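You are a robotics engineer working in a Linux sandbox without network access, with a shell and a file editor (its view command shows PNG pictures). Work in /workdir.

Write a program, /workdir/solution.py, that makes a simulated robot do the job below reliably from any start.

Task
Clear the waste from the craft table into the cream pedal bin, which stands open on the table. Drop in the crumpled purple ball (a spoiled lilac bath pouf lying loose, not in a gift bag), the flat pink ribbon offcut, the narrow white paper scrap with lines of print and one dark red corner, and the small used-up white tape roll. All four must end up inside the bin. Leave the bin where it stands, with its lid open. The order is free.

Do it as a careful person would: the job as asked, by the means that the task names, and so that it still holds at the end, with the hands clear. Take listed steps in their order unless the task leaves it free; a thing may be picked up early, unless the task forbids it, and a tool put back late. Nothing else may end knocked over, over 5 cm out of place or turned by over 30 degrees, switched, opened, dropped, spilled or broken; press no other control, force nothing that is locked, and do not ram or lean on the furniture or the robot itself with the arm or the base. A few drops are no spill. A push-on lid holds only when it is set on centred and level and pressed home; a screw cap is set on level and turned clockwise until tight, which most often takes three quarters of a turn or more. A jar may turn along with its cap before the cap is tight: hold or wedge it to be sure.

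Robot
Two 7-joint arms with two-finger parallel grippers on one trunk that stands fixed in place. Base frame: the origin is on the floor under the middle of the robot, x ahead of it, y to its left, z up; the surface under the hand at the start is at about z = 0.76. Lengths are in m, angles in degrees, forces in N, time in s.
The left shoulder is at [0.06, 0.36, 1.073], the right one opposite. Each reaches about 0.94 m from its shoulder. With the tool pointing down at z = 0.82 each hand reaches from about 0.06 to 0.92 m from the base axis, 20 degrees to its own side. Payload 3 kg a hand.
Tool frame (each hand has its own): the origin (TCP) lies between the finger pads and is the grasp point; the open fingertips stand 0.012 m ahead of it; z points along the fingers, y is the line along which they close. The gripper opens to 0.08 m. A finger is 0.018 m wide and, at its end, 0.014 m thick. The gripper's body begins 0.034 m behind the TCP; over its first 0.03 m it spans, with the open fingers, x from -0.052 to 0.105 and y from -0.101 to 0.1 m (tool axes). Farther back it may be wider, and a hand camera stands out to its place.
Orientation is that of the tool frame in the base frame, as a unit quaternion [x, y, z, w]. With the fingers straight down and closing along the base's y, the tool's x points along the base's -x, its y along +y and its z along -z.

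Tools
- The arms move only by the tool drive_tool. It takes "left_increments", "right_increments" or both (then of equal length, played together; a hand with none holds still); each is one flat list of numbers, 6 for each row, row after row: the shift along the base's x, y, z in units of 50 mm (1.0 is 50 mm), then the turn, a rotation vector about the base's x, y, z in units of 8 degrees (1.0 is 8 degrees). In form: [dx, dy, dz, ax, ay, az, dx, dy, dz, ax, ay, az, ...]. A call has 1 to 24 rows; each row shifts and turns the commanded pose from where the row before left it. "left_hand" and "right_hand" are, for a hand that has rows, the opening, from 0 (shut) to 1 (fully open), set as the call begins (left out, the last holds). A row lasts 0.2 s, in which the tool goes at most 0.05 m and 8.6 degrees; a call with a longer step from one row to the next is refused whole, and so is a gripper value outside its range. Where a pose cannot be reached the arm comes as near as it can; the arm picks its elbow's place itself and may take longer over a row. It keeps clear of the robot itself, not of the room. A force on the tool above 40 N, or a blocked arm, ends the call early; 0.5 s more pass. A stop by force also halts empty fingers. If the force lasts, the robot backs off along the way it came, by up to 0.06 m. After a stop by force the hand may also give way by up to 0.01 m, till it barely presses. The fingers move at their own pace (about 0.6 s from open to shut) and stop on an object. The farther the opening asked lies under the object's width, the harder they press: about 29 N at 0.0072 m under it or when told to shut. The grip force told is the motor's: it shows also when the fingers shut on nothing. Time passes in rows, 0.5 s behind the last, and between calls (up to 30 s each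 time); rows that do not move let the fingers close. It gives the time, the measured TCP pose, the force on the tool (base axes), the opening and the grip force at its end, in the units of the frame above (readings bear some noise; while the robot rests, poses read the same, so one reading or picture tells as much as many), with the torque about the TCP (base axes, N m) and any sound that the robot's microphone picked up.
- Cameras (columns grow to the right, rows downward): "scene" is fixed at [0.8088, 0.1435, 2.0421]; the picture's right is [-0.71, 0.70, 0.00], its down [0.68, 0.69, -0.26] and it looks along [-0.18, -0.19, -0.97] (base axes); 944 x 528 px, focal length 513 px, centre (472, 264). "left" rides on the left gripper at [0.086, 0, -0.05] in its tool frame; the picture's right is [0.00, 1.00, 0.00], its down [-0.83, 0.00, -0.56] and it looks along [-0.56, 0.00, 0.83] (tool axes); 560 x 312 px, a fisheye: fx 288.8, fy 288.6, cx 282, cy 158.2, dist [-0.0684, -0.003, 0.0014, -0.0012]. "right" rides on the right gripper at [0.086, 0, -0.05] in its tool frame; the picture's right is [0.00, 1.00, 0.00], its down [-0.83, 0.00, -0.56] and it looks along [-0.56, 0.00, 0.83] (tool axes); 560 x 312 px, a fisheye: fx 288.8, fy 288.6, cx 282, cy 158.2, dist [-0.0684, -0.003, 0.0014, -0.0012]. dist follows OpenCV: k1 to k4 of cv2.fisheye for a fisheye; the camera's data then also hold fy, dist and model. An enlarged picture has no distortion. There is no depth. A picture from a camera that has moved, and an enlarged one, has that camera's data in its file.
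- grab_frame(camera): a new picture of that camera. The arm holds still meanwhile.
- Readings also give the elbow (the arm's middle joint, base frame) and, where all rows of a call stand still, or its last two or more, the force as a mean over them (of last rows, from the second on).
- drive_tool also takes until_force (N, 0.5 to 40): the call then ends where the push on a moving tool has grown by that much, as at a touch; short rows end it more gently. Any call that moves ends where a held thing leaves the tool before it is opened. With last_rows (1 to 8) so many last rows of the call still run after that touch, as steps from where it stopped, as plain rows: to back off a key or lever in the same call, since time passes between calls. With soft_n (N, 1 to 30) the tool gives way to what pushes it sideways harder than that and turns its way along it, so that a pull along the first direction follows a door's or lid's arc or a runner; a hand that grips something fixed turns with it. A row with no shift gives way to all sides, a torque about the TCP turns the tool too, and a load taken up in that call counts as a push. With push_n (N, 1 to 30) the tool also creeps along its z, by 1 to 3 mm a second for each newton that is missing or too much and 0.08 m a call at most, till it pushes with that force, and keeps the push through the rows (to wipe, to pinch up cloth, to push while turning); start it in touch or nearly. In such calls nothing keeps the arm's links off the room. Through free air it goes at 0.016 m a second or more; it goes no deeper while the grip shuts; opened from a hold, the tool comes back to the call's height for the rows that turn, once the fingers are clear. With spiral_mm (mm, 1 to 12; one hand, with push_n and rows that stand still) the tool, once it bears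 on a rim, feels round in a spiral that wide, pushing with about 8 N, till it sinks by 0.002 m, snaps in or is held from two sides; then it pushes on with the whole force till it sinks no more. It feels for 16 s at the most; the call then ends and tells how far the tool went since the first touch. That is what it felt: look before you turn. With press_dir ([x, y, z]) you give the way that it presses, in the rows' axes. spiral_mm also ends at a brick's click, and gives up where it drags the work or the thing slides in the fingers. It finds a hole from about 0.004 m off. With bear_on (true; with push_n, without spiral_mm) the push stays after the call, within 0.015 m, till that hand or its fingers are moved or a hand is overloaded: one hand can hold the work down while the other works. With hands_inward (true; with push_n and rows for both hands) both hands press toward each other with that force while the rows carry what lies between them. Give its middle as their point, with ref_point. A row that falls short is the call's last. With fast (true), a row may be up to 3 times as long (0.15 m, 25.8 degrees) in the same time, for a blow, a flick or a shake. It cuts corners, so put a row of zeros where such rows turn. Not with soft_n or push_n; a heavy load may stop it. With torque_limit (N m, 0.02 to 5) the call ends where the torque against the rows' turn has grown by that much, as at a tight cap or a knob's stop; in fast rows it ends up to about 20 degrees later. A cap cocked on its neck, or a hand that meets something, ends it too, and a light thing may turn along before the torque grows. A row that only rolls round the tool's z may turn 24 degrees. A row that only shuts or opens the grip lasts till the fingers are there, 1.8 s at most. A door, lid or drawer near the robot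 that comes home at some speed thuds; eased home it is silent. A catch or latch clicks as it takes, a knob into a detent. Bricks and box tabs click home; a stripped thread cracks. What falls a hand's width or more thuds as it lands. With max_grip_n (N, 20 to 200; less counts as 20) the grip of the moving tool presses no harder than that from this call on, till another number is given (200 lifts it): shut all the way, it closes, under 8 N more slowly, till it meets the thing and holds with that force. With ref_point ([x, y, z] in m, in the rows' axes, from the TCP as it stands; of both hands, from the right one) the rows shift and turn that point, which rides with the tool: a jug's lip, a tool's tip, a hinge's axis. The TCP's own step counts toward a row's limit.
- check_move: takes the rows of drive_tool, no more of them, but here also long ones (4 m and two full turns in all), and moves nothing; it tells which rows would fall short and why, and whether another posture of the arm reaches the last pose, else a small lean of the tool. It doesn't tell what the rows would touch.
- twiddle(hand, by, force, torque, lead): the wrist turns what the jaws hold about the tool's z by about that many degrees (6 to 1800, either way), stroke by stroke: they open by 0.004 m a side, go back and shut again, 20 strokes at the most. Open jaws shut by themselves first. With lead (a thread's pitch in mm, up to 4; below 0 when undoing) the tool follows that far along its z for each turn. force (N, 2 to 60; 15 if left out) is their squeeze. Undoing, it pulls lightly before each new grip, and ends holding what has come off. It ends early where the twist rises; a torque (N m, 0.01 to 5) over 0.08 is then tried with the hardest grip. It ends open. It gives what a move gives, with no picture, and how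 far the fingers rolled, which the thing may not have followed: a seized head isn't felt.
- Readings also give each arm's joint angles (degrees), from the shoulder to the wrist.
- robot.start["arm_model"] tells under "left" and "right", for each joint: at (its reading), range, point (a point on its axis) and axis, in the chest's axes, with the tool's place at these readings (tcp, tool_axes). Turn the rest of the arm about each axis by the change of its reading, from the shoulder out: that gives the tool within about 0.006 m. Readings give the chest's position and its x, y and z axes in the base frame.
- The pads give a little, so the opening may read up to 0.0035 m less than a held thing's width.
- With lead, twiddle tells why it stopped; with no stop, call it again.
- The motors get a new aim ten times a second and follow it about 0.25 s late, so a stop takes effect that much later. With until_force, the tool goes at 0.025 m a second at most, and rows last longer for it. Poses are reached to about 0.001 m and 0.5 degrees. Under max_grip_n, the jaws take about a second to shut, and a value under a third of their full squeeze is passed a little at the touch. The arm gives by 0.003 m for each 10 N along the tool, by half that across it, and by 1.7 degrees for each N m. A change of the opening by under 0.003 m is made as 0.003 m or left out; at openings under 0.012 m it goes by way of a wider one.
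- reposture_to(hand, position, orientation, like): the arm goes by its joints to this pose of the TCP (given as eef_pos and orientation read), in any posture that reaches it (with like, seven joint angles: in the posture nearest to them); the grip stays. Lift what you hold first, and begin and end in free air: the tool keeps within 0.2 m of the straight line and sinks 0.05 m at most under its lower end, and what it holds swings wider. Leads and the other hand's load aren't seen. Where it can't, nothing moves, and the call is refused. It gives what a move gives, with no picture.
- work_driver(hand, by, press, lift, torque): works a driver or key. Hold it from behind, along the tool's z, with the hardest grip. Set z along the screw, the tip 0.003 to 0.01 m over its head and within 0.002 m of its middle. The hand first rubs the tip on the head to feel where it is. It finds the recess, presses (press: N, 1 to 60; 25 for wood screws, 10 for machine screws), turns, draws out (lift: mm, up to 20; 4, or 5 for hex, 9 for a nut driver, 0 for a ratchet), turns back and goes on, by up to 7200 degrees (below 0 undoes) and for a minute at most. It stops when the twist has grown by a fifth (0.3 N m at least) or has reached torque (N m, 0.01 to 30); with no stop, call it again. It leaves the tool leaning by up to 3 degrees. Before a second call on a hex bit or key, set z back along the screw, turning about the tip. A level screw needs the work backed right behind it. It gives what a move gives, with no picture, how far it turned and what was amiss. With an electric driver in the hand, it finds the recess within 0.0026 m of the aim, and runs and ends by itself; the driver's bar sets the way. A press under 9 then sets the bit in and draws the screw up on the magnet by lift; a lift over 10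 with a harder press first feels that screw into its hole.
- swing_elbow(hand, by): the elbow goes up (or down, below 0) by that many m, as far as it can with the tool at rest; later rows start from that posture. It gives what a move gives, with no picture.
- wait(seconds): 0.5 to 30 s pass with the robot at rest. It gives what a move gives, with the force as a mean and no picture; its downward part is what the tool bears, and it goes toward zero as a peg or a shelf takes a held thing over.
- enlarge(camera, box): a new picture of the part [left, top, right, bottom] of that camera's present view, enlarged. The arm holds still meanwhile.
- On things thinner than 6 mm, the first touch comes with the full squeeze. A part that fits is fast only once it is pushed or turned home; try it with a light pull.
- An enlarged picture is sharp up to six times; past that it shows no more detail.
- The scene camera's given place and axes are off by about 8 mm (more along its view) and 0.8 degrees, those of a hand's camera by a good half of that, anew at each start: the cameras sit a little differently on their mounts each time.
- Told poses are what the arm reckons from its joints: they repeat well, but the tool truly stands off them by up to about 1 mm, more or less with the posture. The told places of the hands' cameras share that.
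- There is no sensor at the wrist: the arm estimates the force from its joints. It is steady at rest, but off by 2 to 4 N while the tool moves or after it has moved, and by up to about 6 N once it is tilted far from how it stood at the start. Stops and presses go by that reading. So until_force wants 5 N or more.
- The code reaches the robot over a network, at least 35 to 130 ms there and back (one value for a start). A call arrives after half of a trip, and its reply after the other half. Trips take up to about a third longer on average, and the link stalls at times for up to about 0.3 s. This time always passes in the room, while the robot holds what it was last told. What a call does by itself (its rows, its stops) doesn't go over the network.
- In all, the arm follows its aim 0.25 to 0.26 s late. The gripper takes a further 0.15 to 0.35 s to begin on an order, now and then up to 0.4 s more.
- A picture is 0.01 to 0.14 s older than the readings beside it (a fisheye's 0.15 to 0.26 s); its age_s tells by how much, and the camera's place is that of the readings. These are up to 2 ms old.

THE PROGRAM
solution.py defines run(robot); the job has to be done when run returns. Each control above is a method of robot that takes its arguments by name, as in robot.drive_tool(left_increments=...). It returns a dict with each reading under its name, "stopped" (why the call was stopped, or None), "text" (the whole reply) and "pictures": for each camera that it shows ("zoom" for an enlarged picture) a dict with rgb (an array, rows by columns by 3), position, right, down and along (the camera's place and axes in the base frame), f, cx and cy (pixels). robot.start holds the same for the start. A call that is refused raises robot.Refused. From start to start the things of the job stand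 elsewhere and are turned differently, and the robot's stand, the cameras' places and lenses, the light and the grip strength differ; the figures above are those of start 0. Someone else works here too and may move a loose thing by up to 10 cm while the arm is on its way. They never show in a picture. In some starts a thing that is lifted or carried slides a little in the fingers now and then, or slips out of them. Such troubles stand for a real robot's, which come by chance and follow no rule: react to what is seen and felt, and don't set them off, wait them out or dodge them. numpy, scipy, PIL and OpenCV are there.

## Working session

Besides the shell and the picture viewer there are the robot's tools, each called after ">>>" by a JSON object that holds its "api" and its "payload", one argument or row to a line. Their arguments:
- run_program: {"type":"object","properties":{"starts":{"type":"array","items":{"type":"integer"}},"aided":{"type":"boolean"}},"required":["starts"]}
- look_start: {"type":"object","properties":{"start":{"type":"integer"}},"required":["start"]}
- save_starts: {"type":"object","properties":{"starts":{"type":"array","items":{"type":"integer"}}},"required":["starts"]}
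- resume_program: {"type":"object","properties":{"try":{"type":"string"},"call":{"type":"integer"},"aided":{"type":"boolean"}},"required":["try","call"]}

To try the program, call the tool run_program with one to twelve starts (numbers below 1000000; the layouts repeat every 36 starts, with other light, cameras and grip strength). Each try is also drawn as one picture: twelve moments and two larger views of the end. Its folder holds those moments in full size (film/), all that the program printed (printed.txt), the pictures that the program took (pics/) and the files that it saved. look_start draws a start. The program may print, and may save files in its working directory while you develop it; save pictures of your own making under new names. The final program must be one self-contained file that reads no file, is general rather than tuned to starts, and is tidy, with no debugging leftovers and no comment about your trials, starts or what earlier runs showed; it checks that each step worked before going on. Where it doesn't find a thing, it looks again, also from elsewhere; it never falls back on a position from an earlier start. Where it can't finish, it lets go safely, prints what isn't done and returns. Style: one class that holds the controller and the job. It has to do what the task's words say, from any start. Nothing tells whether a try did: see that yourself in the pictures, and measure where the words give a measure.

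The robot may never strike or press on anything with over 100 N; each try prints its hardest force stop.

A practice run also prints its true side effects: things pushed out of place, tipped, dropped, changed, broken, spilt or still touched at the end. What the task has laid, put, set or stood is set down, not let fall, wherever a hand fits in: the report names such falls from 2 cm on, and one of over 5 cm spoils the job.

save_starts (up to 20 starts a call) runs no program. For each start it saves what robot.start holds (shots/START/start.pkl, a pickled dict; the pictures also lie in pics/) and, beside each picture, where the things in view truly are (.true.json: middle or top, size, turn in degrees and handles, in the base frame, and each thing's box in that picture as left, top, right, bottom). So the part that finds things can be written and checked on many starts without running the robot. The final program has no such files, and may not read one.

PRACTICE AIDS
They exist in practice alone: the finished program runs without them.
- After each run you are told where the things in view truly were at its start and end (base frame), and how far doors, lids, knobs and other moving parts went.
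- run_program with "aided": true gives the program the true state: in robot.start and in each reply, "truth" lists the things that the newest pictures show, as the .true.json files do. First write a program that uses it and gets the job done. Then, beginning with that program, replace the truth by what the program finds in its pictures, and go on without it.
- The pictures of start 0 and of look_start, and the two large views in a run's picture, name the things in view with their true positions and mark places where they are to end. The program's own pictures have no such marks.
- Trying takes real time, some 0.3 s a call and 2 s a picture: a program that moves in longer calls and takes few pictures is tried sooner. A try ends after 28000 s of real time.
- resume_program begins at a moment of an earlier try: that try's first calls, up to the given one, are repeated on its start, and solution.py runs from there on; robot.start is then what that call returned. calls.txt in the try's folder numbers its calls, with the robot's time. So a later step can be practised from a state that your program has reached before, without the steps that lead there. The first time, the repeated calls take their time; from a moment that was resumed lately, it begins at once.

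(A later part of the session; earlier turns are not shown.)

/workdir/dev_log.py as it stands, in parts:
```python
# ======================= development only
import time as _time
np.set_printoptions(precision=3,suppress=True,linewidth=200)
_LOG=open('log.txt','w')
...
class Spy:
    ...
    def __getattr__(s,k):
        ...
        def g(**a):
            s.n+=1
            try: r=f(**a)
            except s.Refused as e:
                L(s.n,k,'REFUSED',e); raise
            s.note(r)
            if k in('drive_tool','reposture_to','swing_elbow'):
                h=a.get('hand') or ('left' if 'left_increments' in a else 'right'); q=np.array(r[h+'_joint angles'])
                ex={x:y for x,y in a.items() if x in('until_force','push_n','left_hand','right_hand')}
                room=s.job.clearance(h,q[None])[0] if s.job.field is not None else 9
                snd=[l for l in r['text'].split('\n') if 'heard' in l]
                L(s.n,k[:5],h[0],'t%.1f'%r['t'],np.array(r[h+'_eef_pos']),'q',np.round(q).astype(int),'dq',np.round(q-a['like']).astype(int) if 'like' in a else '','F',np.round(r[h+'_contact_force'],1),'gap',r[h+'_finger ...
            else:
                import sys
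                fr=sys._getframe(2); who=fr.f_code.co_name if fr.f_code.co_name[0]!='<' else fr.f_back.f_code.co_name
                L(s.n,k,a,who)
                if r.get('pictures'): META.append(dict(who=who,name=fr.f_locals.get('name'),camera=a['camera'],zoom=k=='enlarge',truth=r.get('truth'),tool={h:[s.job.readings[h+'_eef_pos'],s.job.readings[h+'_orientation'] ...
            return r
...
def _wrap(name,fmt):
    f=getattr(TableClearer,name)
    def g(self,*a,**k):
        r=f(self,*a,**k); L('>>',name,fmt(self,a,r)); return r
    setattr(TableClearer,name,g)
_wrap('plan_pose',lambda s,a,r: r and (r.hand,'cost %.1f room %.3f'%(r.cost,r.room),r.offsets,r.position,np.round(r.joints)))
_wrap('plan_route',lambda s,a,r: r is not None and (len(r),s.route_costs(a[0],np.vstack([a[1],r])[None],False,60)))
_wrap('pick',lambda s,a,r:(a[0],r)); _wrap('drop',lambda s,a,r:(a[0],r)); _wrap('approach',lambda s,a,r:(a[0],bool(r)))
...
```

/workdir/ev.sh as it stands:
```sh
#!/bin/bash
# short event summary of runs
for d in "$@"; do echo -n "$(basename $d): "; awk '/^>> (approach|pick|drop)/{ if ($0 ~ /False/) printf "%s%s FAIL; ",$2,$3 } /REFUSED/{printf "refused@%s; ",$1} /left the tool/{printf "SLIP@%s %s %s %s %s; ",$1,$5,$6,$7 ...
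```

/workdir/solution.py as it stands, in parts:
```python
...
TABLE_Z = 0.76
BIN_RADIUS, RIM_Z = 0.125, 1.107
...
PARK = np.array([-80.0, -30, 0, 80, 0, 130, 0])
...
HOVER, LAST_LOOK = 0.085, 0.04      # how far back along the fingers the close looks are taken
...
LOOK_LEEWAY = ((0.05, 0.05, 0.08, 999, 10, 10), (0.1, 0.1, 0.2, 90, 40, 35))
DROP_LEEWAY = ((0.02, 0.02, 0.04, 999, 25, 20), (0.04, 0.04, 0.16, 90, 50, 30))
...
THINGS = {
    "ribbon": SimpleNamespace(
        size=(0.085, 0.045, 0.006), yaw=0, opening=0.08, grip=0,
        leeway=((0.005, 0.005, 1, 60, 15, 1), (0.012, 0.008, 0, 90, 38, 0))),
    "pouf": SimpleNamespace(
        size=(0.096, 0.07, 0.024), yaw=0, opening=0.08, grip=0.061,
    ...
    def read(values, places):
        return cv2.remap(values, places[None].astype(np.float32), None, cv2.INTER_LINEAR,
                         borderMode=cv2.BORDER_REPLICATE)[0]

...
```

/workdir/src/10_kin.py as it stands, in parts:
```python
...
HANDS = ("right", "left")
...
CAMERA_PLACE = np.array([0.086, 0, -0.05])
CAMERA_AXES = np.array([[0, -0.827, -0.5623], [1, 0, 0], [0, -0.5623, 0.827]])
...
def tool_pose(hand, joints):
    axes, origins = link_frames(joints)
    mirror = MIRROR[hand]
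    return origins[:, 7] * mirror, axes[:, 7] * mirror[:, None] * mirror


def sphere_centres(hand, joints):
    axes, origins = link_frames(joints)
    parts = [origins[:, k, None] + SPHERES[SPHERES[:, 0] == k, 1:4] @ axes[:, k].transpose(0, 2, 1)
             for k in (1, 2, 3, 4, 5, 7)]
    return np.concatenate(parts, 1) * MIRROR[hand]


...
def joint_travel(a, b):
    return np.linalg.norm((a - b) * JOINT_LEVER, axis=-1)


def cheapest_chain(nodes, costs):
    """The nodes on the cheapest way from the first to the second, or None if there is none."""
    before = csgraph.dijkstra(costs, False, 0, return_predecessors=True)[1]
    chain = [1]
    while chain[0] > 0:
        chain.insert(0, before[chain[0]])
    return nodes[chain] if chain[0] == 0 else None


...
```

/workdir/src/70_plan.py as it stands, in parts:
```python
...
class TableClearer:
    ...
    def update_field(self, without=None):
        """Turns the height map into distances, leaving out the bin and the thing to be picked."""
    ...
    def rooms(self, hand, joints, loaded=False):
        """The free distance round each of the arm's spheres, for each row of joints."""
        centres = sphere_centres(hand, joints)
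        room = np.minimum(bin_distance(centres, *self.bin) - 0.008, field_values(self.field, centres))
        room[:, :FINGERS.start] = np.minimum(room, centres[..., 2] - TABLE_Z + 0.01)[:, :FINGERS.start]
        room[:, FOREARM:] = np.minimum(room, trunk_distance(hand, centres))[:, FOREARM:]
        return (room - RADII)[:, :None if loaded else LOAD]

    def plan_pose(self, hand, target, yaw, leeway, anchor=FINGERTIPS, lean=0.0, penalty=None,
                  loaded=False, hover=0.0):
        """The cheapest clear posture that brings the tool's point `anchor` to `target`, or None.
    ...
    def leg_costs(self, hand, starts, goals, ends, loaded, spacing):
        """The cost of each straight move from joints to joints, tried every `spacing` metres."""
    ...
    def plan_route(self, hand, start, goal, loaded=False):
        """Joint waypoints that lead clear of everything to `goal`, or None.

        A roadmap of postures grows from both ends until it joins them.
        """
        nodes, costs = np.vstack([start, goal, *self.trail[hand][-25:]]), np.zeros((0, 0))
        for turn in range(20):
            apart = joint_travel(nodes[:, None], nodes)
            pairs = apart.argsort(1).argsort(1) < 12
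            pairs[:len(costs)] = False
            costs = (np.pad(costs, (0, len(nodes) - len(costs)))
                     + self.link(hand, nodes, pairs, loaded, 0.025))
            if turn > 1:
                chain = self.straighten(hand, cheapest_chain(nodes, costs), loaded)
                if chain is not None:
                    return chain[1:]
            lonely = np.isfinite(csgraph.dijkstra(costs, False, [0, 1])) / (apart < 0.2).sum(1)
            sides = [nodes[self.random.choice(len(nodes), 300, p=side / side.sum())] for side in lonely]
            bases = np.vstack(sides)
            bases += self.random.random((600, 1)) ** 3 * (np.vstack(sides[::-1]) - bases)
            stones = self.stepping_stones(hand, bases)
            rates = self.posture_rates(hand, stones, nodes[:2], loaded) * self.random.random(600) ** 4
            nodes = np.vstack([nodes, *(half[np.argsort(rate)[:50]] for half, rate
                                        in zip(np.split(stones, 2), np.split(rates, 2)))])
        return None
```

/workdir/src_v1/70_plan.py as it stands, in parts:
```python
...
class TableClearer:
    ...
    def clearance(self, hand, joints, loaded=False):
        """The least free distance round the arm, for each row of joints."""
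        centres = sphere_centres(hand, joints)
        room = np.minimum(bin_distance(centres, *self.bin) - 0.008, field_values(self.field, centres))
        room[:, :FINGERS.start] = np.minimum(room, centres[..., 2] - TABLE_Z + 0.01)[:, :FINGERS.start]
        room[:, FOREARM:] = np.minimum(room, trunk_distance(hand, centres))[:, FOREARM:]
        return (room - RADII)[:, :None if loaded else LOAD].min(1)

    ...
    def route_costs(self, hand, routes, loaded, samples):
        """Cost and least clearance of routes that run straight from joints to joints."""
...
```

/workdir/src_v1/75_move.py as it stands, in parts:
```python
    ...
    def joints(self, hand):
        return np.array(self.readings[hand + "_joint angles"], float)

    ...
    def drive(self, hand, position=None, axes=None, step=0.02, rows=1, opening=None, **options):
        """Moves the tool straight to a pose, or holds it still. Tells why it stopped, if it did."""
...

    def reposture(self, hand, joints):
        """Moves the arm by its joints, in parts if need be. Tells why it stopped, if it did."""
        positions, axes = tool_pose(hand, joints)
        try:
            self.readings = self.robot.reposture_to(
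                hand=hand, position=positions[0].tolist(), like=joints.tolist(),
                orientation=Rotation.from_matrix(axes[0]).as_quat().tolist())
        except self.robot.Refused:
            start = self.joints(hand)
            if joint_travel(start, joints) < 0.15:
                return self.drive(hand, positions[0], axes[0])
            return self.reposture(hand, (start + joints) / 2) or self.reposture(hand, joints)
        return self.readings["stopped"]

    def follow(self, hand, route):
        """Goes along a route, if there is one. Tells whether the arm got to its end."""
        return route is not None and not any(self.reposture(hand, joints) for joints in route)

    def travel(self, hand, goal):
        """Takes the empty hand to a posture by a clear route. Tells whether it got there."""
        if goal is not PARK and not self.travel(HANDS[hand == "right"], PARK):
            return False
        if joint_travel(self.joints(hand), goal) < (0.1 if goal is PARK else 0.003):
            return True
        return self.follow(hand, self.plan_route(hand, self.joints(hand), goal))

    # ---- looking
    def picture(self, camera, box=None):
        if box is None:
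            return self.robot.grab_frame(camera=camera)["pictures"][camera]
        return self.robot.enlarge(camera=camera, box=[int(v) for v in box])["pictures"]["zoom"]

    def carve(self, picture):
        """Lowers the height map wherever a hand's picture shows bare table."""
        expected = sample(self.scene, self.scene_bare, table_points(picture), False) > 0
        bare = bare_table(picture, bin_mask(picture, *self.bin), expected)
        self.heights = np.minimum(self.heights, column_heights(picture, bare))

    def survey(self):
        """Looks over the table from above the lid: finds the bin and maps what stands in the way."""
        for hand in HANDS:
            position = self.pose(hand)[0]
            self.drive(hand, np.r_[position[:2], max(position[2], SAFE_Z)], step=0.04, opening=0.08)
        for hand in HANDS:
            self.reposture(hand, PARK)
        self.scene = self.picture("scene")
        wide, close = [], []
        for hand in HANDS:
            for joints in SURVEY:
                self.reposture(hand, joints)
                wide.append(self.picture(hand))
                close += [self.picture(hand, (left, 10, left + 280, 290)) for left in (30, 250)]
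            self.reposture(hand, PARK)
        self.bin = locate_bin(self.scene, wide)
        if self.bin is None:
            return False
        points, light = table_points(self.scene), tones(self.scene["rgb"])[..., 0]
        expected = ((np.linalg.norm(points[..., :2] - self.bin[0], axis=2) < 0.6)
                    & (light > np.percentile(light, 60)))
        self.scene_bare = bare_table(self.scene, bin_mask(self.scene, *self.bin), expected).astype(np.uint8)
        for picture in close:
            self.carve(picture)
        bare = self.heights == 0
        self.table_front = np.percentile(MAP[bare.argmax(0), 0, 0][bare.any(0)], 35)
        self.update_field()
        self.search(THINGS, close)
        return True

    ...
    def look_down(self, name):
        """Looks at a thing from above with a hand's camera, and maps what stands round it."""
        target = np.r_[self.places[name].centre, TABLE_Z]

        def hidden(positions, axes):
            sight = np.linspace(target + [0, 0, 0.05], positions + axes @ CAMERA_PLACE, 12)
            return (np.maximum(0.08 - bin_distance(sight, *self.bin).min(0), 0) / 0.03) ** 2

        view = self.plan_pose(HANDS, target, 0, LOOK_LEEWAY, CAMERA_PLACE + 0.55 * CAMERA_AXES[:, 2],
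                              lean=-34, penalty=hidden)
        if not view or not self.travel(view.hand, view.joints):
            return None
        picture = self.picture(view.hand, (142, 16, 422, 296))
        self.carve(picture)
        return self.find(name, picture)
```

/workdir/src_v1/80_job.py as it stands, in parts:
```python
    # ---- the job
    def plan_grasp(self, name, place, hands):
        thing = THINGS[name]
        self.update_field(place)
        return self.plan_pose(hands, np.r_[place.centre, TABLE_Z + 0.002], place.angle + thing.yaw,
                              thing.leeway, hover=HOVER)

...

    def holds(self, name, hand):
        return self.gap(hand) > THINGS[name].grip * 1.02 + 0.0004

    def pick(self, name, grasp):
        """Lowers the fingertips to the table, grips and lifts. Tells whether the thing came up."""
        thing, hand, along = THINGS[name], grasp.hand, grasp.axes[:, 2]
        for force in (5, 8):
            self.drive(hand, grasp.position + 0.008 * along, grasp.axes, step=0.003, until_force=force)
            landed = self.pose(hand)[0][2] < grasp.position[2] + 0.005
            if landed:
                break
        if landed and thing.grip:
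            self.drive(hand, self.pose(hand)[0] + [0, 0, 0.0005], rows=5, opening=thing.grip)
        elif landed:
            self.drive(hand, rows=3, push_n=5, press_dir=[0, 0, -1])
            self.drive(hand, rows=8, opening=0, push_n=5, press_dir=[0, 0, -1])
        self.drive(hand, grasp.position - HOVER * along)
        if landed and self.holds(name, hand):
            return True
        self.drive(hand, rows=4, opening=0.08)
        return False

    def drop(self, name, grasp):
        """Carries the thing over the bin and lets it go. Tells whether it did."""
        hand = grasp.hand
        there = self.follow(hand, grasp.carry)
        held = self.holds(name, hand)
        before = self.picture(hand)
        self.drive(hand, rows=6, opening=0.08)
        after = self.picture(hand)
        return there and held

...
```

```bash
cd /workdir; python3 - <<'E'
s=open('src/75_move.py').read()
i=s.index('    def reposture'); j=s.index('    # ---- looking')
s=s[:i]+'''    def reposture(self, hand, joints):
        """Moves the arm a short way by its joints. Tells whether it came to that posture."""
        positions, axes = tool_pose(hand, joints)
        try:
            self.readings = self.robot.reposture_to(
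                hand=hand, position=positions[0].tolist(), like=joints.tolist(),
                orientation=Rotation.from_matrix(axes[0]).as_quat().tolist())
        except self.robot.Refused:
            return False
        planned, reached = sphere_centres(hand, np.array([joints, self.joints(hand)]))
        return not self.readings["stopped"] and np.abs(planned - reached).max() < 0.04

    def follow(self, hand, route):
        """Goes along a route in short parts. Tells whether the arm got to its end."""
        for goal in route:
            start = self.joints(hand)
            parts = np.linspace(start, goal, int(np.abs(goal - start).max() / 30) + 2)[1:]
            if not all(self.reposture(hand, joints) for joints in parts):
                return False
            self.trail[hand].append(goal)
        return True

    def travel(self, hand, goal, route=None, loaded=False):
        """Takes an arm to a posture by a clear route, after parking the other. Tells whether it did."""
        if goal is not PARK and not self.travel(HANDS[hand == "right"], PARK):
            return False
        if joint_travel(self.joints(hand), goal) < (0.1 if goal is PARK else 0.003):
            return True
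        for _ in range(3):
            route = route or self.plan_route(hand, self.joints(hand), goal, loaded)
            if route and self.follow(hand, route.stops):
                return True
            if loaded and self.readings["stopped"]:
                break
            route = None
        return False

'''+s[j:]
s=s.replace('''        for hand in HANDS:
            self.reposture(hand, PARK)
''','''        for hand in HANDS:
            self.follow(hand, [PARK])
''').replace("                self.reposture(hand, joints)\n                wide","                self.follow(hand, [joints])\n                wide").replace("            self.reposture(hand, PARK)\n        self.bin","            self.follow(hand, [PARK])\n        self.bin")
s=s.replace('''        view = self.plan_pose(HANDS, target, 0, LOOK_LEEWAY, CAMERA_PLACE + 0.55 * CAMERA_AXES[:, 2],
                              lean=-34, penalty=hidden)
''','''        anchor = CAMERA_PLACE + 0.55 * CAMERA_AXES[:, 2]
        view = cheapest(self.plan_pose(hand, target, 0, LOOK_LEEWAY, anchor, -34, hidden) for hand in HANDS)
''')
open('src/75_move.py','w').write(s)
s=open('src/70_plan.py').read()
s=s.replace("                    return chain[1:]\n","                    legs = self.leg_costs(hand, chain[:-1], chain[1:], nodes[:2], loaded, 0.008)\n                    return SimpleNamespace(stops=chain[1:], cost=legs.sum())\n")
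s=s.replace('"""Joint waypoints that lead clear','"""The stops and the cost of a route that leads clear')
open('src/70_plan.py','w').write(s)
s=open('src/10_kin.py').read()
s=s.replace('''def cheapest_chain''','''def cheapest(plans):
    return min(filter(None, plans), key=lambda plan: plan.cost, default=None)


def cheapest_chain''')
open('src/10_kin.py','w').write(s)
s=open('src/80_job.py').read()
i=s.index('    def plan_grasp'); j=s.index('    def holds')
s=s[:i]+'''    def plan_grasp(self, name, place, hand):
        thing = THINGS[name]
        self.update_field(place)
        return self.plan_pose(hand, np.r_[place.centre, TABLE_Z + 0.002], place.angle + thing.yaw,
                              thing.leeway, hover=HOVER)

    def plan_pick(self, name, place, hand):
        """A grasp together with the route from it to where the hand lets go over the bin, or None."""
        grasp = self.plan_grasp(name, place, hand)
        spot = grasp and self.plan_pose(hand, np.r_[self.bin[0], RIM_Z + 0.01], 0, DROP_LEEWAY, loaded=True)
        carry = spot and self.plan_route(hand, grasp.joints, spot.joints, loaded=True)
        if not carry:
            return None
        grasp.carry, grasp.cost = carry, grasp.cost + spot.cost + carry.cost
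        return grasp

    def approach(self, name):
        """Brings an open hand just over a thing, following it if it is moved. Gives the grasp."""
        place = self.look_down(name) or self.places[name]
        grasp = cheapest(self.plan_pick(name, place, hand) for hand in HANDS)
        for _ in range(5):
            if not grasp or not self.travel(grasp.hand, grasp.joints):
                return None
            hand, seen = grasp.hand, self.find(name, self.picture(grasp.hand))
            if not seen:
                return None
            moved = np.linalg.norm(seen.centre - place.centre) > 0.02
            place = self.places[name] = seen
            grasp = cheapest(self.plan_pick(name, place, one) for one in (HANDS if moved else [hand]))
            if moved or not grasp or joint_travel(grasp.joints, self.joints(hand)) > 0.12:
                continue
            self.drive(hand, grasp.position - HOVER * grasp.way, grasp.axes, opening=THINGS[name].opening)
            stopped = self.drive(hand, grasp.position - LAST_LOOK * grasp.way, grasp.axes, step=0.012)
            seen = not stopped and self.find(name, self.picture(hand))
            if seen and np.linalg.norm(seen.centre - place.centre) < 0.008:
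                return grasp
            self.drive(hand, grasp.position - HOVER * grasp.way, opening=0.08)
        return None

'''+s[j:]
s=s.replace("grasp.hand, grasp.axes[:, 2]","grasp.hand, grasp.way")
s=s.replace("there = self.follow(hand, grasp.carry)","there = self.travel(hand, grasp.carry.stops[-1], grasp.carry, loaded=True)")
open('src/80_job.py','w').write(s)
s=open('dev_log.py').read()
s=s.replace("s.job.clearance(h,q[None])[0]","s.job.rooms(h,q[None]).min()")
s=s.replace("'cost %.1f room %.3f'%(r.cost,r.room)","'cost %.1f rooms %s'%(r.cost,r.room)")
s=s.replace("_wrap('plan_route',lambda s,a,r: r is not None and (len(r),s.route_costs(a[0],np.vstack([a[1],r])[None],False,60)))","_wrap('plan_route',lambda s,a,r: r is not None and (a[0],len(r.stops),round(r.cost,1)))")
s=s.replace("import time as _time\n","import time as _time, resource as _res\n_res.setrlimit(_res.RLIMIT_CPU,(1200,1200))\n")
open('dev_log.py','w').write(s)
E
cat src/*.py dev_log.py dev_aid.py > solution.py; python3 -c "import ast;ast.parse(open('solution.py').read())"
```

```text
(no output)
```

>>> {"api": "run_program", "payload": {
  "starts": [1,10,17,31,27,34,25,14],
  "aided": true
}}

```text
start 1: the program ran to its end; ended at 591 s after 341 calls; force stops 0; side effects: lilac pouf on the floor; picture: runs/016_start1/film.png
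truly, at the start (base frame, m): packed bath pouf middle [0.452, -0.021, 0.772], turned 0.0 degrees; pedal bin middle [0.378, 0.339, 0.932], turned -141.0 degrees; paper scrap middle [0.633, -0.052, 0.761], its own corners [[0.679, -0.016, 0.76], [0.574, -0.05, 0.76], [0.586, -0.088, 0.76], [0.691, -0.054, 0.76]], 100% lying open; ribbon offcut middle [0.64, 0.083, 0.762]; tape roll middle [0.549, 0.68, 0.769], turned -46.0 degrees; pedal bin lid middle [0.471, 0.223, 1.234], turned to 94.0 degrees (shut 0.0, open 94.0); empty gift bag back handle middle [0.415, -0.248, 1.007], turned -88.0 degrees; empty gift bag front handle middle [0.415, -0.281, 1.001], turned -90.0 degrees
truly, at the end (base frame, m): pedal bin middle [0.378, 0.339, 0.932], turned -141.0 degrees; paper scrap middle [0.371, 0.418, 0.797], its own corners [[0.337, 0.443, 0.787], [0.4, 0.44, 0.818], [0.401, 0.4, 0.822], [0.329, 0.404, 0.784]], 72% lying open; tape roll middle [0.394, 0.363, 0.793], turned -129.0 degrees
truly, parts that move: pedal bin lid turns from 0 (shut) to 94 (open) degrees: 94 at the start, 94 to 94 on the way, 94 at the end; spray button slides from 0 (shut) to 4 (open) mm: -0 at the start, -0 to -0 on the way, -0 at the end; turntable plate turns from 0 (shut) to 360 (open) degrees: 0 at the start, 0 to 0 on the way, 0 at the end; pedal turns from 0 (shut) to 6 (open) degrees: -0 at the start, -0 to -0 on the way, -0 at the end
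Not done: ['pouf']

start 10: the program ran to its end; ended at 290 s after 198 calls; force stops 0; side effects: none; picture: runs/016_start10/film.png
truly, at the start (base frame, m): packed bath pouf middle [0.452, -0.021, 0.772], turned 0.0 degrees; pedal bin middle [0.379, 0.238, 0.932], turned 158.0 degrees; paper scrap middle [0.633, -0.052, 0.761], its own corners [[0.679, -0.016, 0.76], [0.574, -0.05, 0.76], [0.586, -0.088, 0.76], [0.691, -0.054, 0.76]], 100% lying open; ribbon offcut middle [0.64, 0.083, 0.762]; tape roll middle [0.538, 0.568, 0.769], turned -97.0 degrees; pedal bin lid middle [0.323, 0.101, 1.234], turned to 94.0 degrees (shut 0.0, open 94.0); empty gift bag back handle middle [0.415, -0.248, 1.007], turned -88.0 degrees; empty gift bag front handle middle [0.415, -0.281, 1.001], turned -90.0 degrees
truly, at the end (base frame, m): packed bath pouf middle [0.337, 0.178, 0.795], turned -130.0 degrees; pedal bin middle [0.379, 0.238, 0.932], turned 158.0 degrees; paper scrap middle [0.327, 0.253, 0.797], its own corners [[0.352, 0.286, 0.789], [0.29, 0.267, 0.801], [0.293, 0.231, 0.785], [0.37, 0.251, 0.784]], 76% lying open; tape roll middle [0.377, 0.236, 0.794], turned -127.0 degrees
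truly, parts that move: pedal bin lid turns from 0 (shut) to 94 (open) degrees: 94 at the start, 94 to 94 on the way, 94 at the end; turntable plate turns from 0 (shut) to 360 (open) degrees: 0 at the start, 0 to 0 on the way, 0 at the end; pedal turns from 0 (shut) to 6 (open) degrees: -0 at the start, -0 to -0 on the way, -0 at the end
Not done: []

start 17: the program ran to its end; ended at 276 s after 187 calls; force stops 0; side effects: none; picture: runs/016_start17/film.png
truly, at the start (base frame, m): packed bath pouf middle [0.452, -0.021, 0.772], turned 0.0 degrees; pedal bin middle [0.388, 0.28, 0.932], turned -120.0 degrees; paper scrap middle [0.633, -0.052, 0.761], its own corners [[0.679, -0.016, 0.76], [0.574, -0.05, 0.76], [0.586, -0.088, 0.76], [0.691, -0.054, 0.76]], 100% lying open; ribbon offcut middle [0.64, 0.083, 0.762]; tape roll middle [0.523, 0.611, 0.769], turned -40.0 degrees; pedal bin lid middle [0.516, 0.206, 1.234], turned to 94.0 degrees (shut 0.0, open 94.0); empty gift bag back handle middle [0.415, -0.248, 1.007], turned -88.0 degrees; empty gift bag front handle middle [0.415, -0.281, 1.001], turned -90.0 degrees
truly, at the end (base frame, m): packed bath pouf middle [0.349, 0.253, 0.796], turned 65.0 degrees; pedal bin middle [0.388, 0.28, 0.932], turned -120.0 degrees; paper scrap middle [0.378, 0.357, 0.8], its own corners [[0.359, 0.392, 0.784], [0.403, 0.364, 0.835], [0.382, 0.33, 0.832], [0.338, 0.358, 0.784]], 59% lying open; ribbon offcut middle [0.392, 0.2, 0.788]; tape roll middle [0.41, 0.289, 0.793], turned 0.0 degrees
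truly, parts that move: pedal bin lid turns from 0 (shut) to 94 (open) degrees: 94 at the start, 94 to 94 on the way, 94 at the end; turntable plate turns from 0 (shut) to 360 (open) degrees: 0 at the start, 0 to 0 on the way, 0 at the end; pedal turns from 0 (shut) to 6 (open) degrees: -0 at the start, -0 to -0 on the way, -0 at the end
Not done: []

start 31: the program ran to its end; ended at 348 s after 230 calls; force stops 0; side effects: none; picture: runs/016_start31/film.png
truly, at the start (base frame, m): packed bath pouf middle [0.602, 0.029, 0.772], turned 0.0 degrees; pedal bin middle [0.493, 0.277, 0.932], turned -171.0 degrees; paper scrap middle [0.783, -0.002, 0.761], its own corners [[0.829, 0.034, 0.76], [0.724, 0.0, 0.76], [0.736, -0.038, 0.76], [0.841, -0.004, 0.76]], 100% lying open; ribbon offcut middle [0.79, 0.133, 0.762]; tape roll middle [0.701, 0.646, 0.769], turned 78.0 degrees; pedal bin lid middle [0.516, 0.131, 1.234], turned to 94.0 degrees (shut 0.0, open 94.0)
truly, at the end (base frame, m): packed bath pouf middle [0.44, 0.269, 0.796], turned -163.0 degrees; pedal bin middle [0.493, 0.277, 0.932], turned -171.0 degrees; paper scrap middle [0.42, 0.297, 0.804], its own corners [[0.45, 0.257, 0.815], [0.379, 0.298, 0.816], [0.395, 0.335, 0.812], [0.47, 0.292, 0.813]], 90% lying open; ribbon offcut middle [0.459, 0.342, 0.788]; tape roll middle [0.496, 0.26, 0.793], turned 89.0 degrees
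truly, parts that move: pedal bin lid turns from 0 (shut) to 94 (open) degrees: 94 at the start, 94 to 94 on the way, 94 at the end; turntable plate turns from 0 (shut) to 360 (open) degrees: 0 at the start, 0 to 0 on the way, 0 at the end; pedal turns from 0 (shut) to 6 (open) degrees: -0 at the start, -0 to -0 on the way, -0 at the end
Not done: []

start 27: the program ran to its end; ended at 298 s after 203 calls; force stops 0; side effects: none; picture: runs/016_start27/film.png
truly, at the start (base frame, m): packed bath pouf middle [0.552, 0.079, 0.772], turned 0.0 degrees; pedal bin middle [0.515, 0.331, 0.932], turned -82.0 degrees; paper scrap middle [0.733, 0.048, 0.761], its own corners [[0.779, 0.084, 0.76], [0.674, 0.05, 0.76], [0.686, 0.012, 0.76], [0.791, 0.046, 0.76]], 100% lying open; ribbon offcut middle [0.74, 0.183, 0.762]; tape roll middle [0.633, 0.692, 0.769], turned 152.0 degrees; pedal bin lid middle [0.661, 0.352, 1.234], turned to 94.0 degrees (shut 0.0, open 94.0); empty gift bag back handle middle [0.515, -0.148, 1.007], turned -88.0 degrees
truly, at the end (base frame, m): packed bath pouf middle [0.47, 0.398, 0.795], turned 129.0 degrees; pedal bin middle [0.515, 0.331, 0.932], turned -82.0 degrees; paper scrap middle [0.574, 0.369, 0.8], its own corners [[0.55, 0.393, 0.828], [0.606, 0.387, 0.784], [0.604, 0.347, 0.788], [0.546, 0.355, 0.832]], 58% lying open; tape roll middle [0.522, 0.329, 0.793], turned 118.0 degrees
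truly, parts that move: pedal bin lid turns from 0 (shut) to 94 (open) degrees: 94 at the start, 94 to 94 on the way, 94 at the end; turntable plate turns from 0 (shut) to 360 (open) degrees: 0 at the start, 0 to 0 on the way, 0 at the end; pedal turns from 0 (shut) to 6 (open) degrees: -0 at the start, -0 to -0 on the way, -0 at the end
Not done: []

start 34: the program ran to its end; ended at 271 s after 194 calls; force stops 0; side effects: none; picture: runs/016_start34/film.png
truly, at the start (base frame, m): packed bath pouf middle [0.552, -0.121, 0.772], turned 0.0 degrees; pedal bin middle [0.496, 0.13, 0.932], turned -28.0 degrees; paper scrap middle [0.733, -0.152, 0.761], its own corners [[0.779, -0.116, 0.76], [0.674, -0.15, 0.76], [0.686, -0.188, 0.76], [0.791, -0.154, 0.76]], 100% lying open; ribbon offcut middle [0.74, -0.017, 0.762]; tape roll middle [0.636, 0.663, 0.769], turned 67.0 degrees; pedal bin lid middle [0.566, 0.261, 1.234], turned to 94.0 degrees (shut 0.0, open 94.0); empty gift bag back handle middle [0.515, -0.348, 1.007], turned -88.0 degrees; empty gift bag front handle middle [0.515, -0.381, 1.001], turned -90.0 degrees
truly, at the end (base frame, m): packed bath pouf middle [0.497, 0.131, 0.796], turned -16.0 degrees; pedal bin middle [0.496, 0.13, 0.932], turned -28.0 degrees; paper scrap middle [0.46, 0.113, 0.801], its own corners [[0.496, 0.121, 0.815], [0.451, 0.149, 0.784], [0.422, 0.121, 0.785], [0.489, 0.082, 0.819]], 73% lying open; ribbon offcut middle [0.421, 0.122, 0.79]; tape roll middle [0.449, 0.13, 0.804], turned -8.0 degrees
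truly, parts that move: pedal bin lid turns from 0 (shut) to 94 (open) degrees: 94 at the start, 94 to 94 on the way, 94 at the end; spray button slides from 0 (shut) to 4 (open) mm: -0 at the start, -0 to -0 on the way, -0 at the end; turntable plate turns from 0 (shut) to 360 (open) degrees: 0 at the start, 0 to 0 on the way, 0 at the end; pedal turns from 0 (shut) to 6 (open) degrees: -0 at the start, -0 to -0 on the way, -0 at the end
Not done: []

start 25: the program ran to its end; ended at 277 s after 200 calls; force stops 0; side effects: none; picture: runs/016_start25/film.png
truly, at the start (base frame, m): packed bath pouf middle [0.602, -0.371, 0.772], turned 0.0 degrees; pedal bin middle [0.556, -0.029, 0.932], turned 88.0 degrees; paper scrap middle [0.782, -0.402, 0.761], its own corners [[0.829, -0.366, 0.76], [0.724, -0.4, 0.76], [0.736, -0.438, 0.76], [0.841, -0.404, 0.76]], 100% lying open; ribbon offcut middle [0.79, -0.267, 0.762]; tape roll middle [0.701, 0.244, 0.769], turned 62.0 degrees; pedal bin lid middle [0.408, -0.025, 1.234], turned to 94.0 degrees (shut 0.0, open 94.0); empty gift bag back handle middle [0.565, -0.598, 1.007], turned -88.0 degrees; empty gift bag front handle middle [0.565, -0.631, 1.001], turned -90.0 degrees
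truly, at the end (base frame, m): packed bath pouf middle [0.551, 0.029, 0.795], turned 146.0 degrees; pedal bin middle [0.556, -0.029, 0.932], turned 88.0 degrees; paper scrap middle [0.476, 0.01, 0.799], its own corners [[0.474, 0.05, 0.784], [0.442, -0.014, 0.786], [0.478, -0.032, 0.785], [0.51, 0.032, 0.784]], 79% lying open; tape roll middle [0.501, -0.061, 0.794], turned 41.0 degrees
truly, parts that move: pedal bin lid turns from 0 (shut) to 94 (open) degrees: 94 at the start, 94 to 94 on the way, 94 at the end; turntable plate turns from 0 (shut) to 360 (open) degrees: 0 at the start, 0 to 0 on the way, 0 at the end; pedal turns from 0 (shut) to 6 (open) degrees: -0 at the start, -0 to -0 on the way, -0 at the end
Not done: []

start 14: the program ran to its end; ended at 299 s after 204 calls; force stops 0; side effects: none; picture: runs/016_start14/film.png
truly, at the start (base frame, m): packed bath pouf middle [0.652, -0.321, 0.772], turned 0.0 degrees; pedal bin middle [0.574, 0.019, 0.932], turned 129.0 degrees; paper scrap middle [0.833, -0.352, 0.761], its own corners [[0.879, -0.316, 0.76], [0.774, -0.35, 0.76], [0.786, -0.388, 0.76], [0.891, -0.354, 0.76]], 100% lying open; ribbon offcut middle [0.84, -0.217, 0.762]; tape roll middle [0.811, 0.246, 0.769], turned -50.0 degrees; pedal bin lid middle [0.459, -0.074, 1.234], turned to 94.0 degrees (shut 0.0, open 94.0)
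truly, at the end (base frame, m): packed bath pouf middle [0.584, 0.009, 0.796], turned 12.0 degrees; pedal bin middle [0.574, 0.019, 0.932], turned 129.0 degrees; paper scrap middle [0.6, 0.079, 0.793], its own corners [[0.64, 0.092, 0.785], [0.574, 0.112, 0.795], [0.557, 0.078, 0.785], [0.638, 0.052, 0.787]], 78% lying open; ribbon offcut middle [0.543, 0.066, 0.789]; tape roll middle [0.528, -0.014, 0.793], turned -64.0 degrees
truly, parts that move: pedal bin lid turns from 0 (shut) to 94 (open) degrees: 94 at the start, 94 to 94 on the way, 94 at the end; turntable plate turns from 0 (shut) to 360 (open) degrees: 0 at the start, 0 to 0 on the way, 0 at the end; pedal turns from 0 (shut) to 6 (open) degrees: -0 at the start, -0 to -0 on the way, -0 at the end
Not done: []
```

```bash
cd /workdir; ./ev.sh runs/016_*; grep -v "enlarge\|grab_frame" runs/016_start1/log.txt | cut -c1-200 | grep -B16 -A8 "left the tool" | head -60; grep -h -c heard runs/016_*/log.txt; grep -h -B0 "left the tool" runs/*/log.txt | cut -c1-150
```

```text
016_start1: noroute; approach('ribbon', FAIL; SLIP@119 [ 0.452 -0.022 0.839]; pick('pouf', FAIL; room0.010@141; nopose; SLIP@169 [0.549 0.679 0.86 ]; pick('tape', FAIL; noroute; SLIP@251 [ 0.438 -0.09 0.994]; drop('pouf', FAIL; nopose; nopose; noroute; pick('pouf', FAIL; cpu 154
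016_start10: nopose; nopose; room0.008@140; room0.009@142; room0.008@143; room0.008@144; nopose; cpu 45
016_start14: nopose; nopose; nopose; nopose; cpu 44
016_start17: nopose; cpu 51
016_start25: nopose; nopose; SLIP@99 [ 0.664 -0.24 1.136]; drop('pouf', FAIL; nopose; nopose; nopose; cpu 45
016_start27: nopose; cpu 46
016_start31: room0.009@97; nopose; nopose; cpu 62
016_start34: nopose; nopose; nopose; nopose; cpu 47
>> plan_pose ('left', 'cost 0.9 rooms [0.046 0.035]', array([ 0.   ,  0.   ,  0.   ,  0.067, -0.529,  0.   ,  0.068]), array([ 0.452, -0.021,  0.774]), array([ 76.,  23., -31., 127.,  20.,  35., -59.]
>> plan_pose ('left', 'cost 1.4 rooms [0.04 0.04]', array([  0.002,   0.002,   0.004, -26.32 , -11.155,  -0.41 ,  -0.39 ]), array([0.381, 0.339, 1.133]), array([ 17., -37.,  -9., 142.,  -8.,  86., -14
>> plan_route ('left', 5, np.float64(7.7))
>> plan_route ('left', 2, np.float64(1.6))
109 repos l t184.1 [ 0.457 -0.1    1.138] q [ 62  25 -12  73  -6 103 -39] dq [-4  0  5  0 -2  0  1] F [ 0.5 -0.2  0.9] gap 0.0802 room 0.067   
110 repos l t185.3 [ 0.444 -0.128  1.054] q [ 66  23 -16  89   2  83 -44] dq [-2  0  3  0 -1  0  1] F [ 0.9 -0.8  1.4] gap 0.0802 room 0.058   
111 repos l t186.6 [ 0.423 -0.133  0.978] q [ 68  20 -17 105   9  62 -50] dq [-2  0  3  0 -1  0  1] F [1.3 0.  0.3] gap 0.0802 room 0.049   
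112 repos l t188.1 [ 0.453 -0.022  0.859] q [ 73  22 -28 127  17  35 -58] dq [-3 -1  3  0 -2 -1  2] F [ 1.3 -0.1  0.5] gap 0.0802 room 0.028   
>> plan_pose ('left', 'cost 0.2 rooms [0.046 0.035]', array([ 0.   ,  0.   ,  0.   , -0.121, -0.155,  0.   , -0.089]), array([ 0.452, -0.021,  0.774]), array([ 77.,  23., -32., 127.,  21.,  35., -60.]
>> plan_pose ('left', 'cost 1.2 rooms [0.035 0.035]', array([  0.   ,  -0.   ,   0.007, -13.679,  -8.696,  -0.495,  -0.148]), array([0.378, 0.337, 1.136]), array([ 21., -39., -13., 143.,  -8.,  84.,  
>> plan_route ('left', 5, np.float64(8.4))
114 drive l t191.4 [ 0.451 -0.022  0.858] q [ 73  22 -28 127  17  34 -57] dq  F [1.5 0.1 0.7] gap 0.0802 room 0.029 {'left_hand': 1.0}  
115 drive l t192.8 [ 0.452 -0.021  0.814] q [ 69  28 -23 126  22  30 -62] dq  F [1.2 1.  0.7] gap 0.0802 room 0.030   
>> approach ('pouf', True)
117 drive l t197.0 [ 0.452 -0.021  0.772] q [ 67  34 -21 125  26  26 -64] dq  F [ 1.1 -0.1  0.9] gap 0.0802 room 0.040 {'until_force': 5} stopped in row 17 (left hand): the force on the tool changed b
118 drive l t199.2 [ 0.452 -0.02   0.772] q [ 67  34 -21 125  26  26 -65] dq  F [ 1.7  0.9 -0.1] gap 0.0676 room 0.040 {'left_hand': 0.7625}  
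119 drive l t200.6 [ 0.452 -0.022  0.839] q [ 71  24 -26 127  19  32 -60] dq  F [ 0.1 -0.3  0.2] gap 0.0578 room 0.028  stopped in row 4 (left hand): the held thing left the tool; the commanded pose i
120 drive l t202.2 [ 0.452 -0.022  0.839] q [ 71  24 -26 127  19  32 -60] dq  F [ 0.4 -0.6  0.1] gap 0.0798 room 0.028 {'left_hand': 1.0}  
>> pick ('pouf', False)
>> plan_pose ('right', 'cost 1.2 rooms [0.091 0.091]', array([ -0.008,  -0.009,  -0.004, -68.979,   0.044,   0.057,   0.23 ]), array([ 0.639, -0.099,  1.217]), array([11., 15.,  4., 82., 33., 88., 81.
>> plan_pose ('left', 'cost 0.6 rooms [0.05 0.05]', array([ 0.007,  0.002,  0.006, -0.918, -0.312,  0.864,  0.266]), array([ 0.596, -0.044,  1.226]), array([  44.,    5.,   -3.,  100.,  -27.,   51., -
>> plan_route ('left', 3, np.float64(1.8))
121 repos l t205.5 [ 0.426 -0.093  0.892] q [ 72  20 -21 124  21  34 -59] dq [-2  0  2  0 -1  0  1] F [ 0.9 -0.7  0.4] gap 0.0798 room 0.045   
122 repos l t207.0 [ 0.49  -0.12   1.047] q [ 58  11  -9 112  -1  43 -88] dq [-2  0  2  0 -1  0  0] F [-0.4 -0.5 -1.1] gap 0.0798 room 0.046   
123 repos l t208.5 [ 0.55  -0.081  1.237] q [  54    3   -9  100  -20   53 -118] dq [ 7  0 -7  0  1  0 -1] F [ 0.5 -0.5  0.2] gap 0.0798 room 0.058   
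--
159 repos l t275.2 [0.533 0.636 1.217] q [  -7  -17  -16  123  -36   53 -117] dq [ 0  0 -1  0  0  0  0] F [ 2.2 -0.8  0.2] gap 0.0802 room 0.119   
>> plan_pose None
>> plan_pose ('left', 'cost 0.5 rooms [0.039 0.052]', array([  0.   ,   0.   ,   0.   , -80.479,  -0.259,   0.   ,  -0.019]), array([0.549, 0.68 , 0.774]), array([ -24.,   24.,   -9.,  120.,    6.,   
>> plan_pose ('left', 'cost 0.8 rooms [0.04 0.04]', array([  0.   ,  -0.004,   0.006, -36.039,  -8.402,   0.002,   0.369]), array([0.378, 0.333, 1.135]), array([  1., -39.,   5., 144.,  -1.,  82., -31
>> plan_route ('left', 3, np.float64(3.9))
>> plan_route ('left', 1, np.float64(0.8))
161 repos l t280.4 [0.569 0.655 1.044] q [  -7    4  -21  122  -14   45 -118] dq [ 8  0 -8  0  1  0 -1] F [0.  0.2 0.5] gap 0.0802 room 0.071   
162 repos l t281.8 [0.549 0.679 0.86 ] q [ -25   24   -8  120    5   36 -117] dq [-1  0  1  0 -1  0  1] F [ 2.1 -0.5  0.9] gap 0.0802 room 0.051   
>> plan_pose ('left', 'cost 0.0 rooms [0.041 0.053]', array([  0.   ,   0.   ,   0.   , -81.878,  -0.007,   0.   ,   0.049]), array([0.549, 0.68 , 0.774]), array([ -25.,   24.,   -8.,  120.,    6.,   
>> plan_pose ('left', 'cost 1.1 rooms [0.037 0.037]', array([  0.002,   0.003,   0.001, -14.427,  -9.892,  -2.701,  -0.436]), array([0.38 , 0.341, 1.13 ]), array([-10., -37.,  10., 142.,   6.,  85., -
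>> plan_route ('left', 3, np.float64(4.3))
164 drive l t284.8 [0.549 0.681 0.858] q [ -25   24   -8  120    5   37 -119] dq  F [1.4 0.5 0.2] gap 0.0802 room 0.054 {'left_hand': 1.0}  
165 drive l t286.2 [0.55  0.68  0.814] q [ -26   30   -7  119    7   31 -120] dq  F [ 1.4 -0.2  0.1] gap 0.0802 room 0.043   
>> approach ('tape', True)
167 drive l t290.4 [0.548 0.68  0.772] q [ -27   35   -6  118    7   27 -120] dq  F [ 1.   0.8 -0.8] gap 0.0802 room 0.042 {'until_force': 5} stopped in row 17 (left hand): the force on the tool chang
168 drive l t292.8 [0.548 0.68  0.772] q [ -27   35   -6  118    7   27 -120] dq  F [ 1.1  0.9 -0.2] gap 0.0426 room 0.042 {'left_hand': 0.43750000000000006}  
169 drive l t294.6 [0.549 0.679 0.86 ] q [ -26   24   -7  120    5   36 -118] dq  F [-0.1  0.6 -0.1] gap 0.0327 room 0.053  stopped in row 5 (left hand): the held thing left the tool; the commanded po
170 drive l t296.6 [0.549 0.68  0.86 ] q [ -26   24   -7  120    5   36 -118] dq  F [ 0.1  0.8 -0.3] gap 0.0798 room 0.053 {'left_hand': 1.0}  
>> pick ('tape', False)
>> plan_route ('left', 1, np.float64(1.5))
171 repos l t299.9 [0.492 0.776 1.036] q [-39  11  -6 110   4  59 -89] dq [ 1  0 -1  0  0  0  0] F [ 0.9  0.4 -1.3] gap 0.0798 room 0.076   
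172 repos l t301.6 [0.367 0.81  1.22 ] q [-43  -3 -13 100   2  83 -59] dq [ 10   0 -10   0   0   0   0] F [0.7 0.5 0.7] gap 0.0798 room 0.071   
173 repos l t303.1 [0.219 0.751 1.38 ] q [-67 -17  -1  90   1 106 -30] dq [0 0 0 0 0 0 0] F [ 1.   0.7 -0.6] gap 0.0798 room 0.050   
174 repos l t304.6 [0.102 0.598 1.49 ] q [-77 -30  -1  80  -1 130   1] dq [ 3  0 -1  0 -1  0  1] F [0.6 0.1 0.1] gap 0.0798 room 0.046   
>> plan_pose ('right', 'cost 1.4 rooms [0.119 0.119]', array([  0.002,  -0.001,   0.011, -63.02 ,   1.249,   2.496,   0.359]), array([0.64 , 0.047, 1.232]), array([25., 28.,  2., 60., 32., 89., 90.]))
--
238 repos l t432.1 [0.598 0.371 1.458] q [ 22  -9 -18  78  -9  84 -60] dq [-2  0  2  0  0  0  0] F [0.4 0.9 0.6] gap 0.0802 room 0.099   
239 repos l t434.4 [0.62  0.151 1.449] q [ 44  -4 -20  78 -10  73 -76] dq [-5  0  4  0  1  0  0] F [1.7 0.  0.8] gap 0.0802 room 0.059   
240 repos l t435.7 [ 0.548 -0.085  1.225] q [ 65   7 -24  94   4  61 -54] dq [-3  0  3  0 -1  0  1] F [0.6 1.5 0.6] gap 0.0802 room 0.072   
241 repos l t437.3 [ 0.435 -0.087  0.914] q [ 78  19 -28 122  20  40 -50] dq [0 0 0 0 0 0 0] F [0.4 1.4 0. ] gap 0.0802 room 0.042   
242 repos l t439.1 [ 0.447 -0.022  0.859] q [ 75  21 -29 129  19  33 -51] dq [-2  0  2  0 -1  0  1] F [0.6 0.3 0.1] gap 0.0802 room 0.032   
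>> plan_pose ('left', 'cost 0.2 rooms [0.046 0.035]', array([ 0.   ,  0.   ,  0.   , -0.054, -0.139,  0.   ,  0.083]), array([ 0.447, -0.022,  0.774]), array([ 76.,  22., -30., 128.,  19.,  34., -51.]
>> plan_pose ('left', 'cost 1.3 rooms [0.044 0.044]', array([  0.002,   0.   ,   0.003, -39.771,  -4.822,  -4.182,   0.068]), array([0.38 , 0.338, 1.132]), array([ 27., -42., -19., 144., -11.,  82., -
>> plan_route ('left', 5, np.float64(6.9))
3
2
2
2
3
2
2
2
86 repos r t115.1 [ 0.65  -0.376  1.333] q [ -25   13   20   65   14  103 -102] dq [  9   4  -8  17  -6 -21   7] F [-3.1  0.3  0.7] gap 0.0196 room 0.
--
23 repos r t143.0 [ 0.634 -0.383  1.36 ] q [ -25   12   19   62   16  107 -104] dq [  9   3  -9  14  -4 -17   5] F [-0.2 -2.3 -4. ] gap 0.0641 room 9.
--
11 repos r t123.3 [ 0.61  -0.381  1.392] q [ -27   12   22   57   17  113 -105] dq [  7   3  -6   9  -3 -11   4] F [-0.3 -1.2 -3.3] gap 0.0218 room 9.
--
107 drive l t174.7 [0.824 0.395 0.858] q [  -6   54    6   68   -5   57 -172] dq  F [-1.   1.9  0. ] gap 0.0338 room 0.041  stopped in row 5 (left han
--
68 repos r t93.9 [ 0.634 -0.255  1.058] q [ 10   8   0 110  -2  63 -75] dq [ -2   3  -2  19   1 -23  -7] F [-1.1  0.   0.5] gap 0.0605 room 0.082  sto
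--
86 drive l t134.4 [0.634 0.643 0.86 ] q [-29  32   3 107  -2  42 -84] dq  F [ 0.  -0.3  0.9] gap 0.0321 room 0.075  stopped in row 5 (left hand): the 
--
119 drive l t200.6 [ 0.452 -0.022  0.839] q [ 71  24 -26 127  19  32 -60] dq  F [ 0.1 -0.3  0.2] gap 0.0578 room 0.028  stopped in row 4 (left hand): 
--
169 drive l t294.6 [0.549 0.679 0.86 ] q [ -26   24   -7  120    5   36 -118] dq  F [-0.1  0.6 -0.1] gap 0.0327 room 0.053  stopped in row 5 (left han
--
251 repos l t455.4 [ 0.438 -0.09   0.994] q [ 64  12 -16 116  12  52 -35] dq [-2  2  3  3  0 -4 -5] F [ 0.6  0.3 -0.9] gap 0.0612 room 0.045  stopped 
--
99 repos r t127.6 [ 0.664 -0.24   1.136] q [-4 13  9 93 22 80 52] dq [ 2  1 -3  7 -4 -6  6] F [-2.3  0.7  1.6] gap 0.061 room 0.098  stopped (right ha
```

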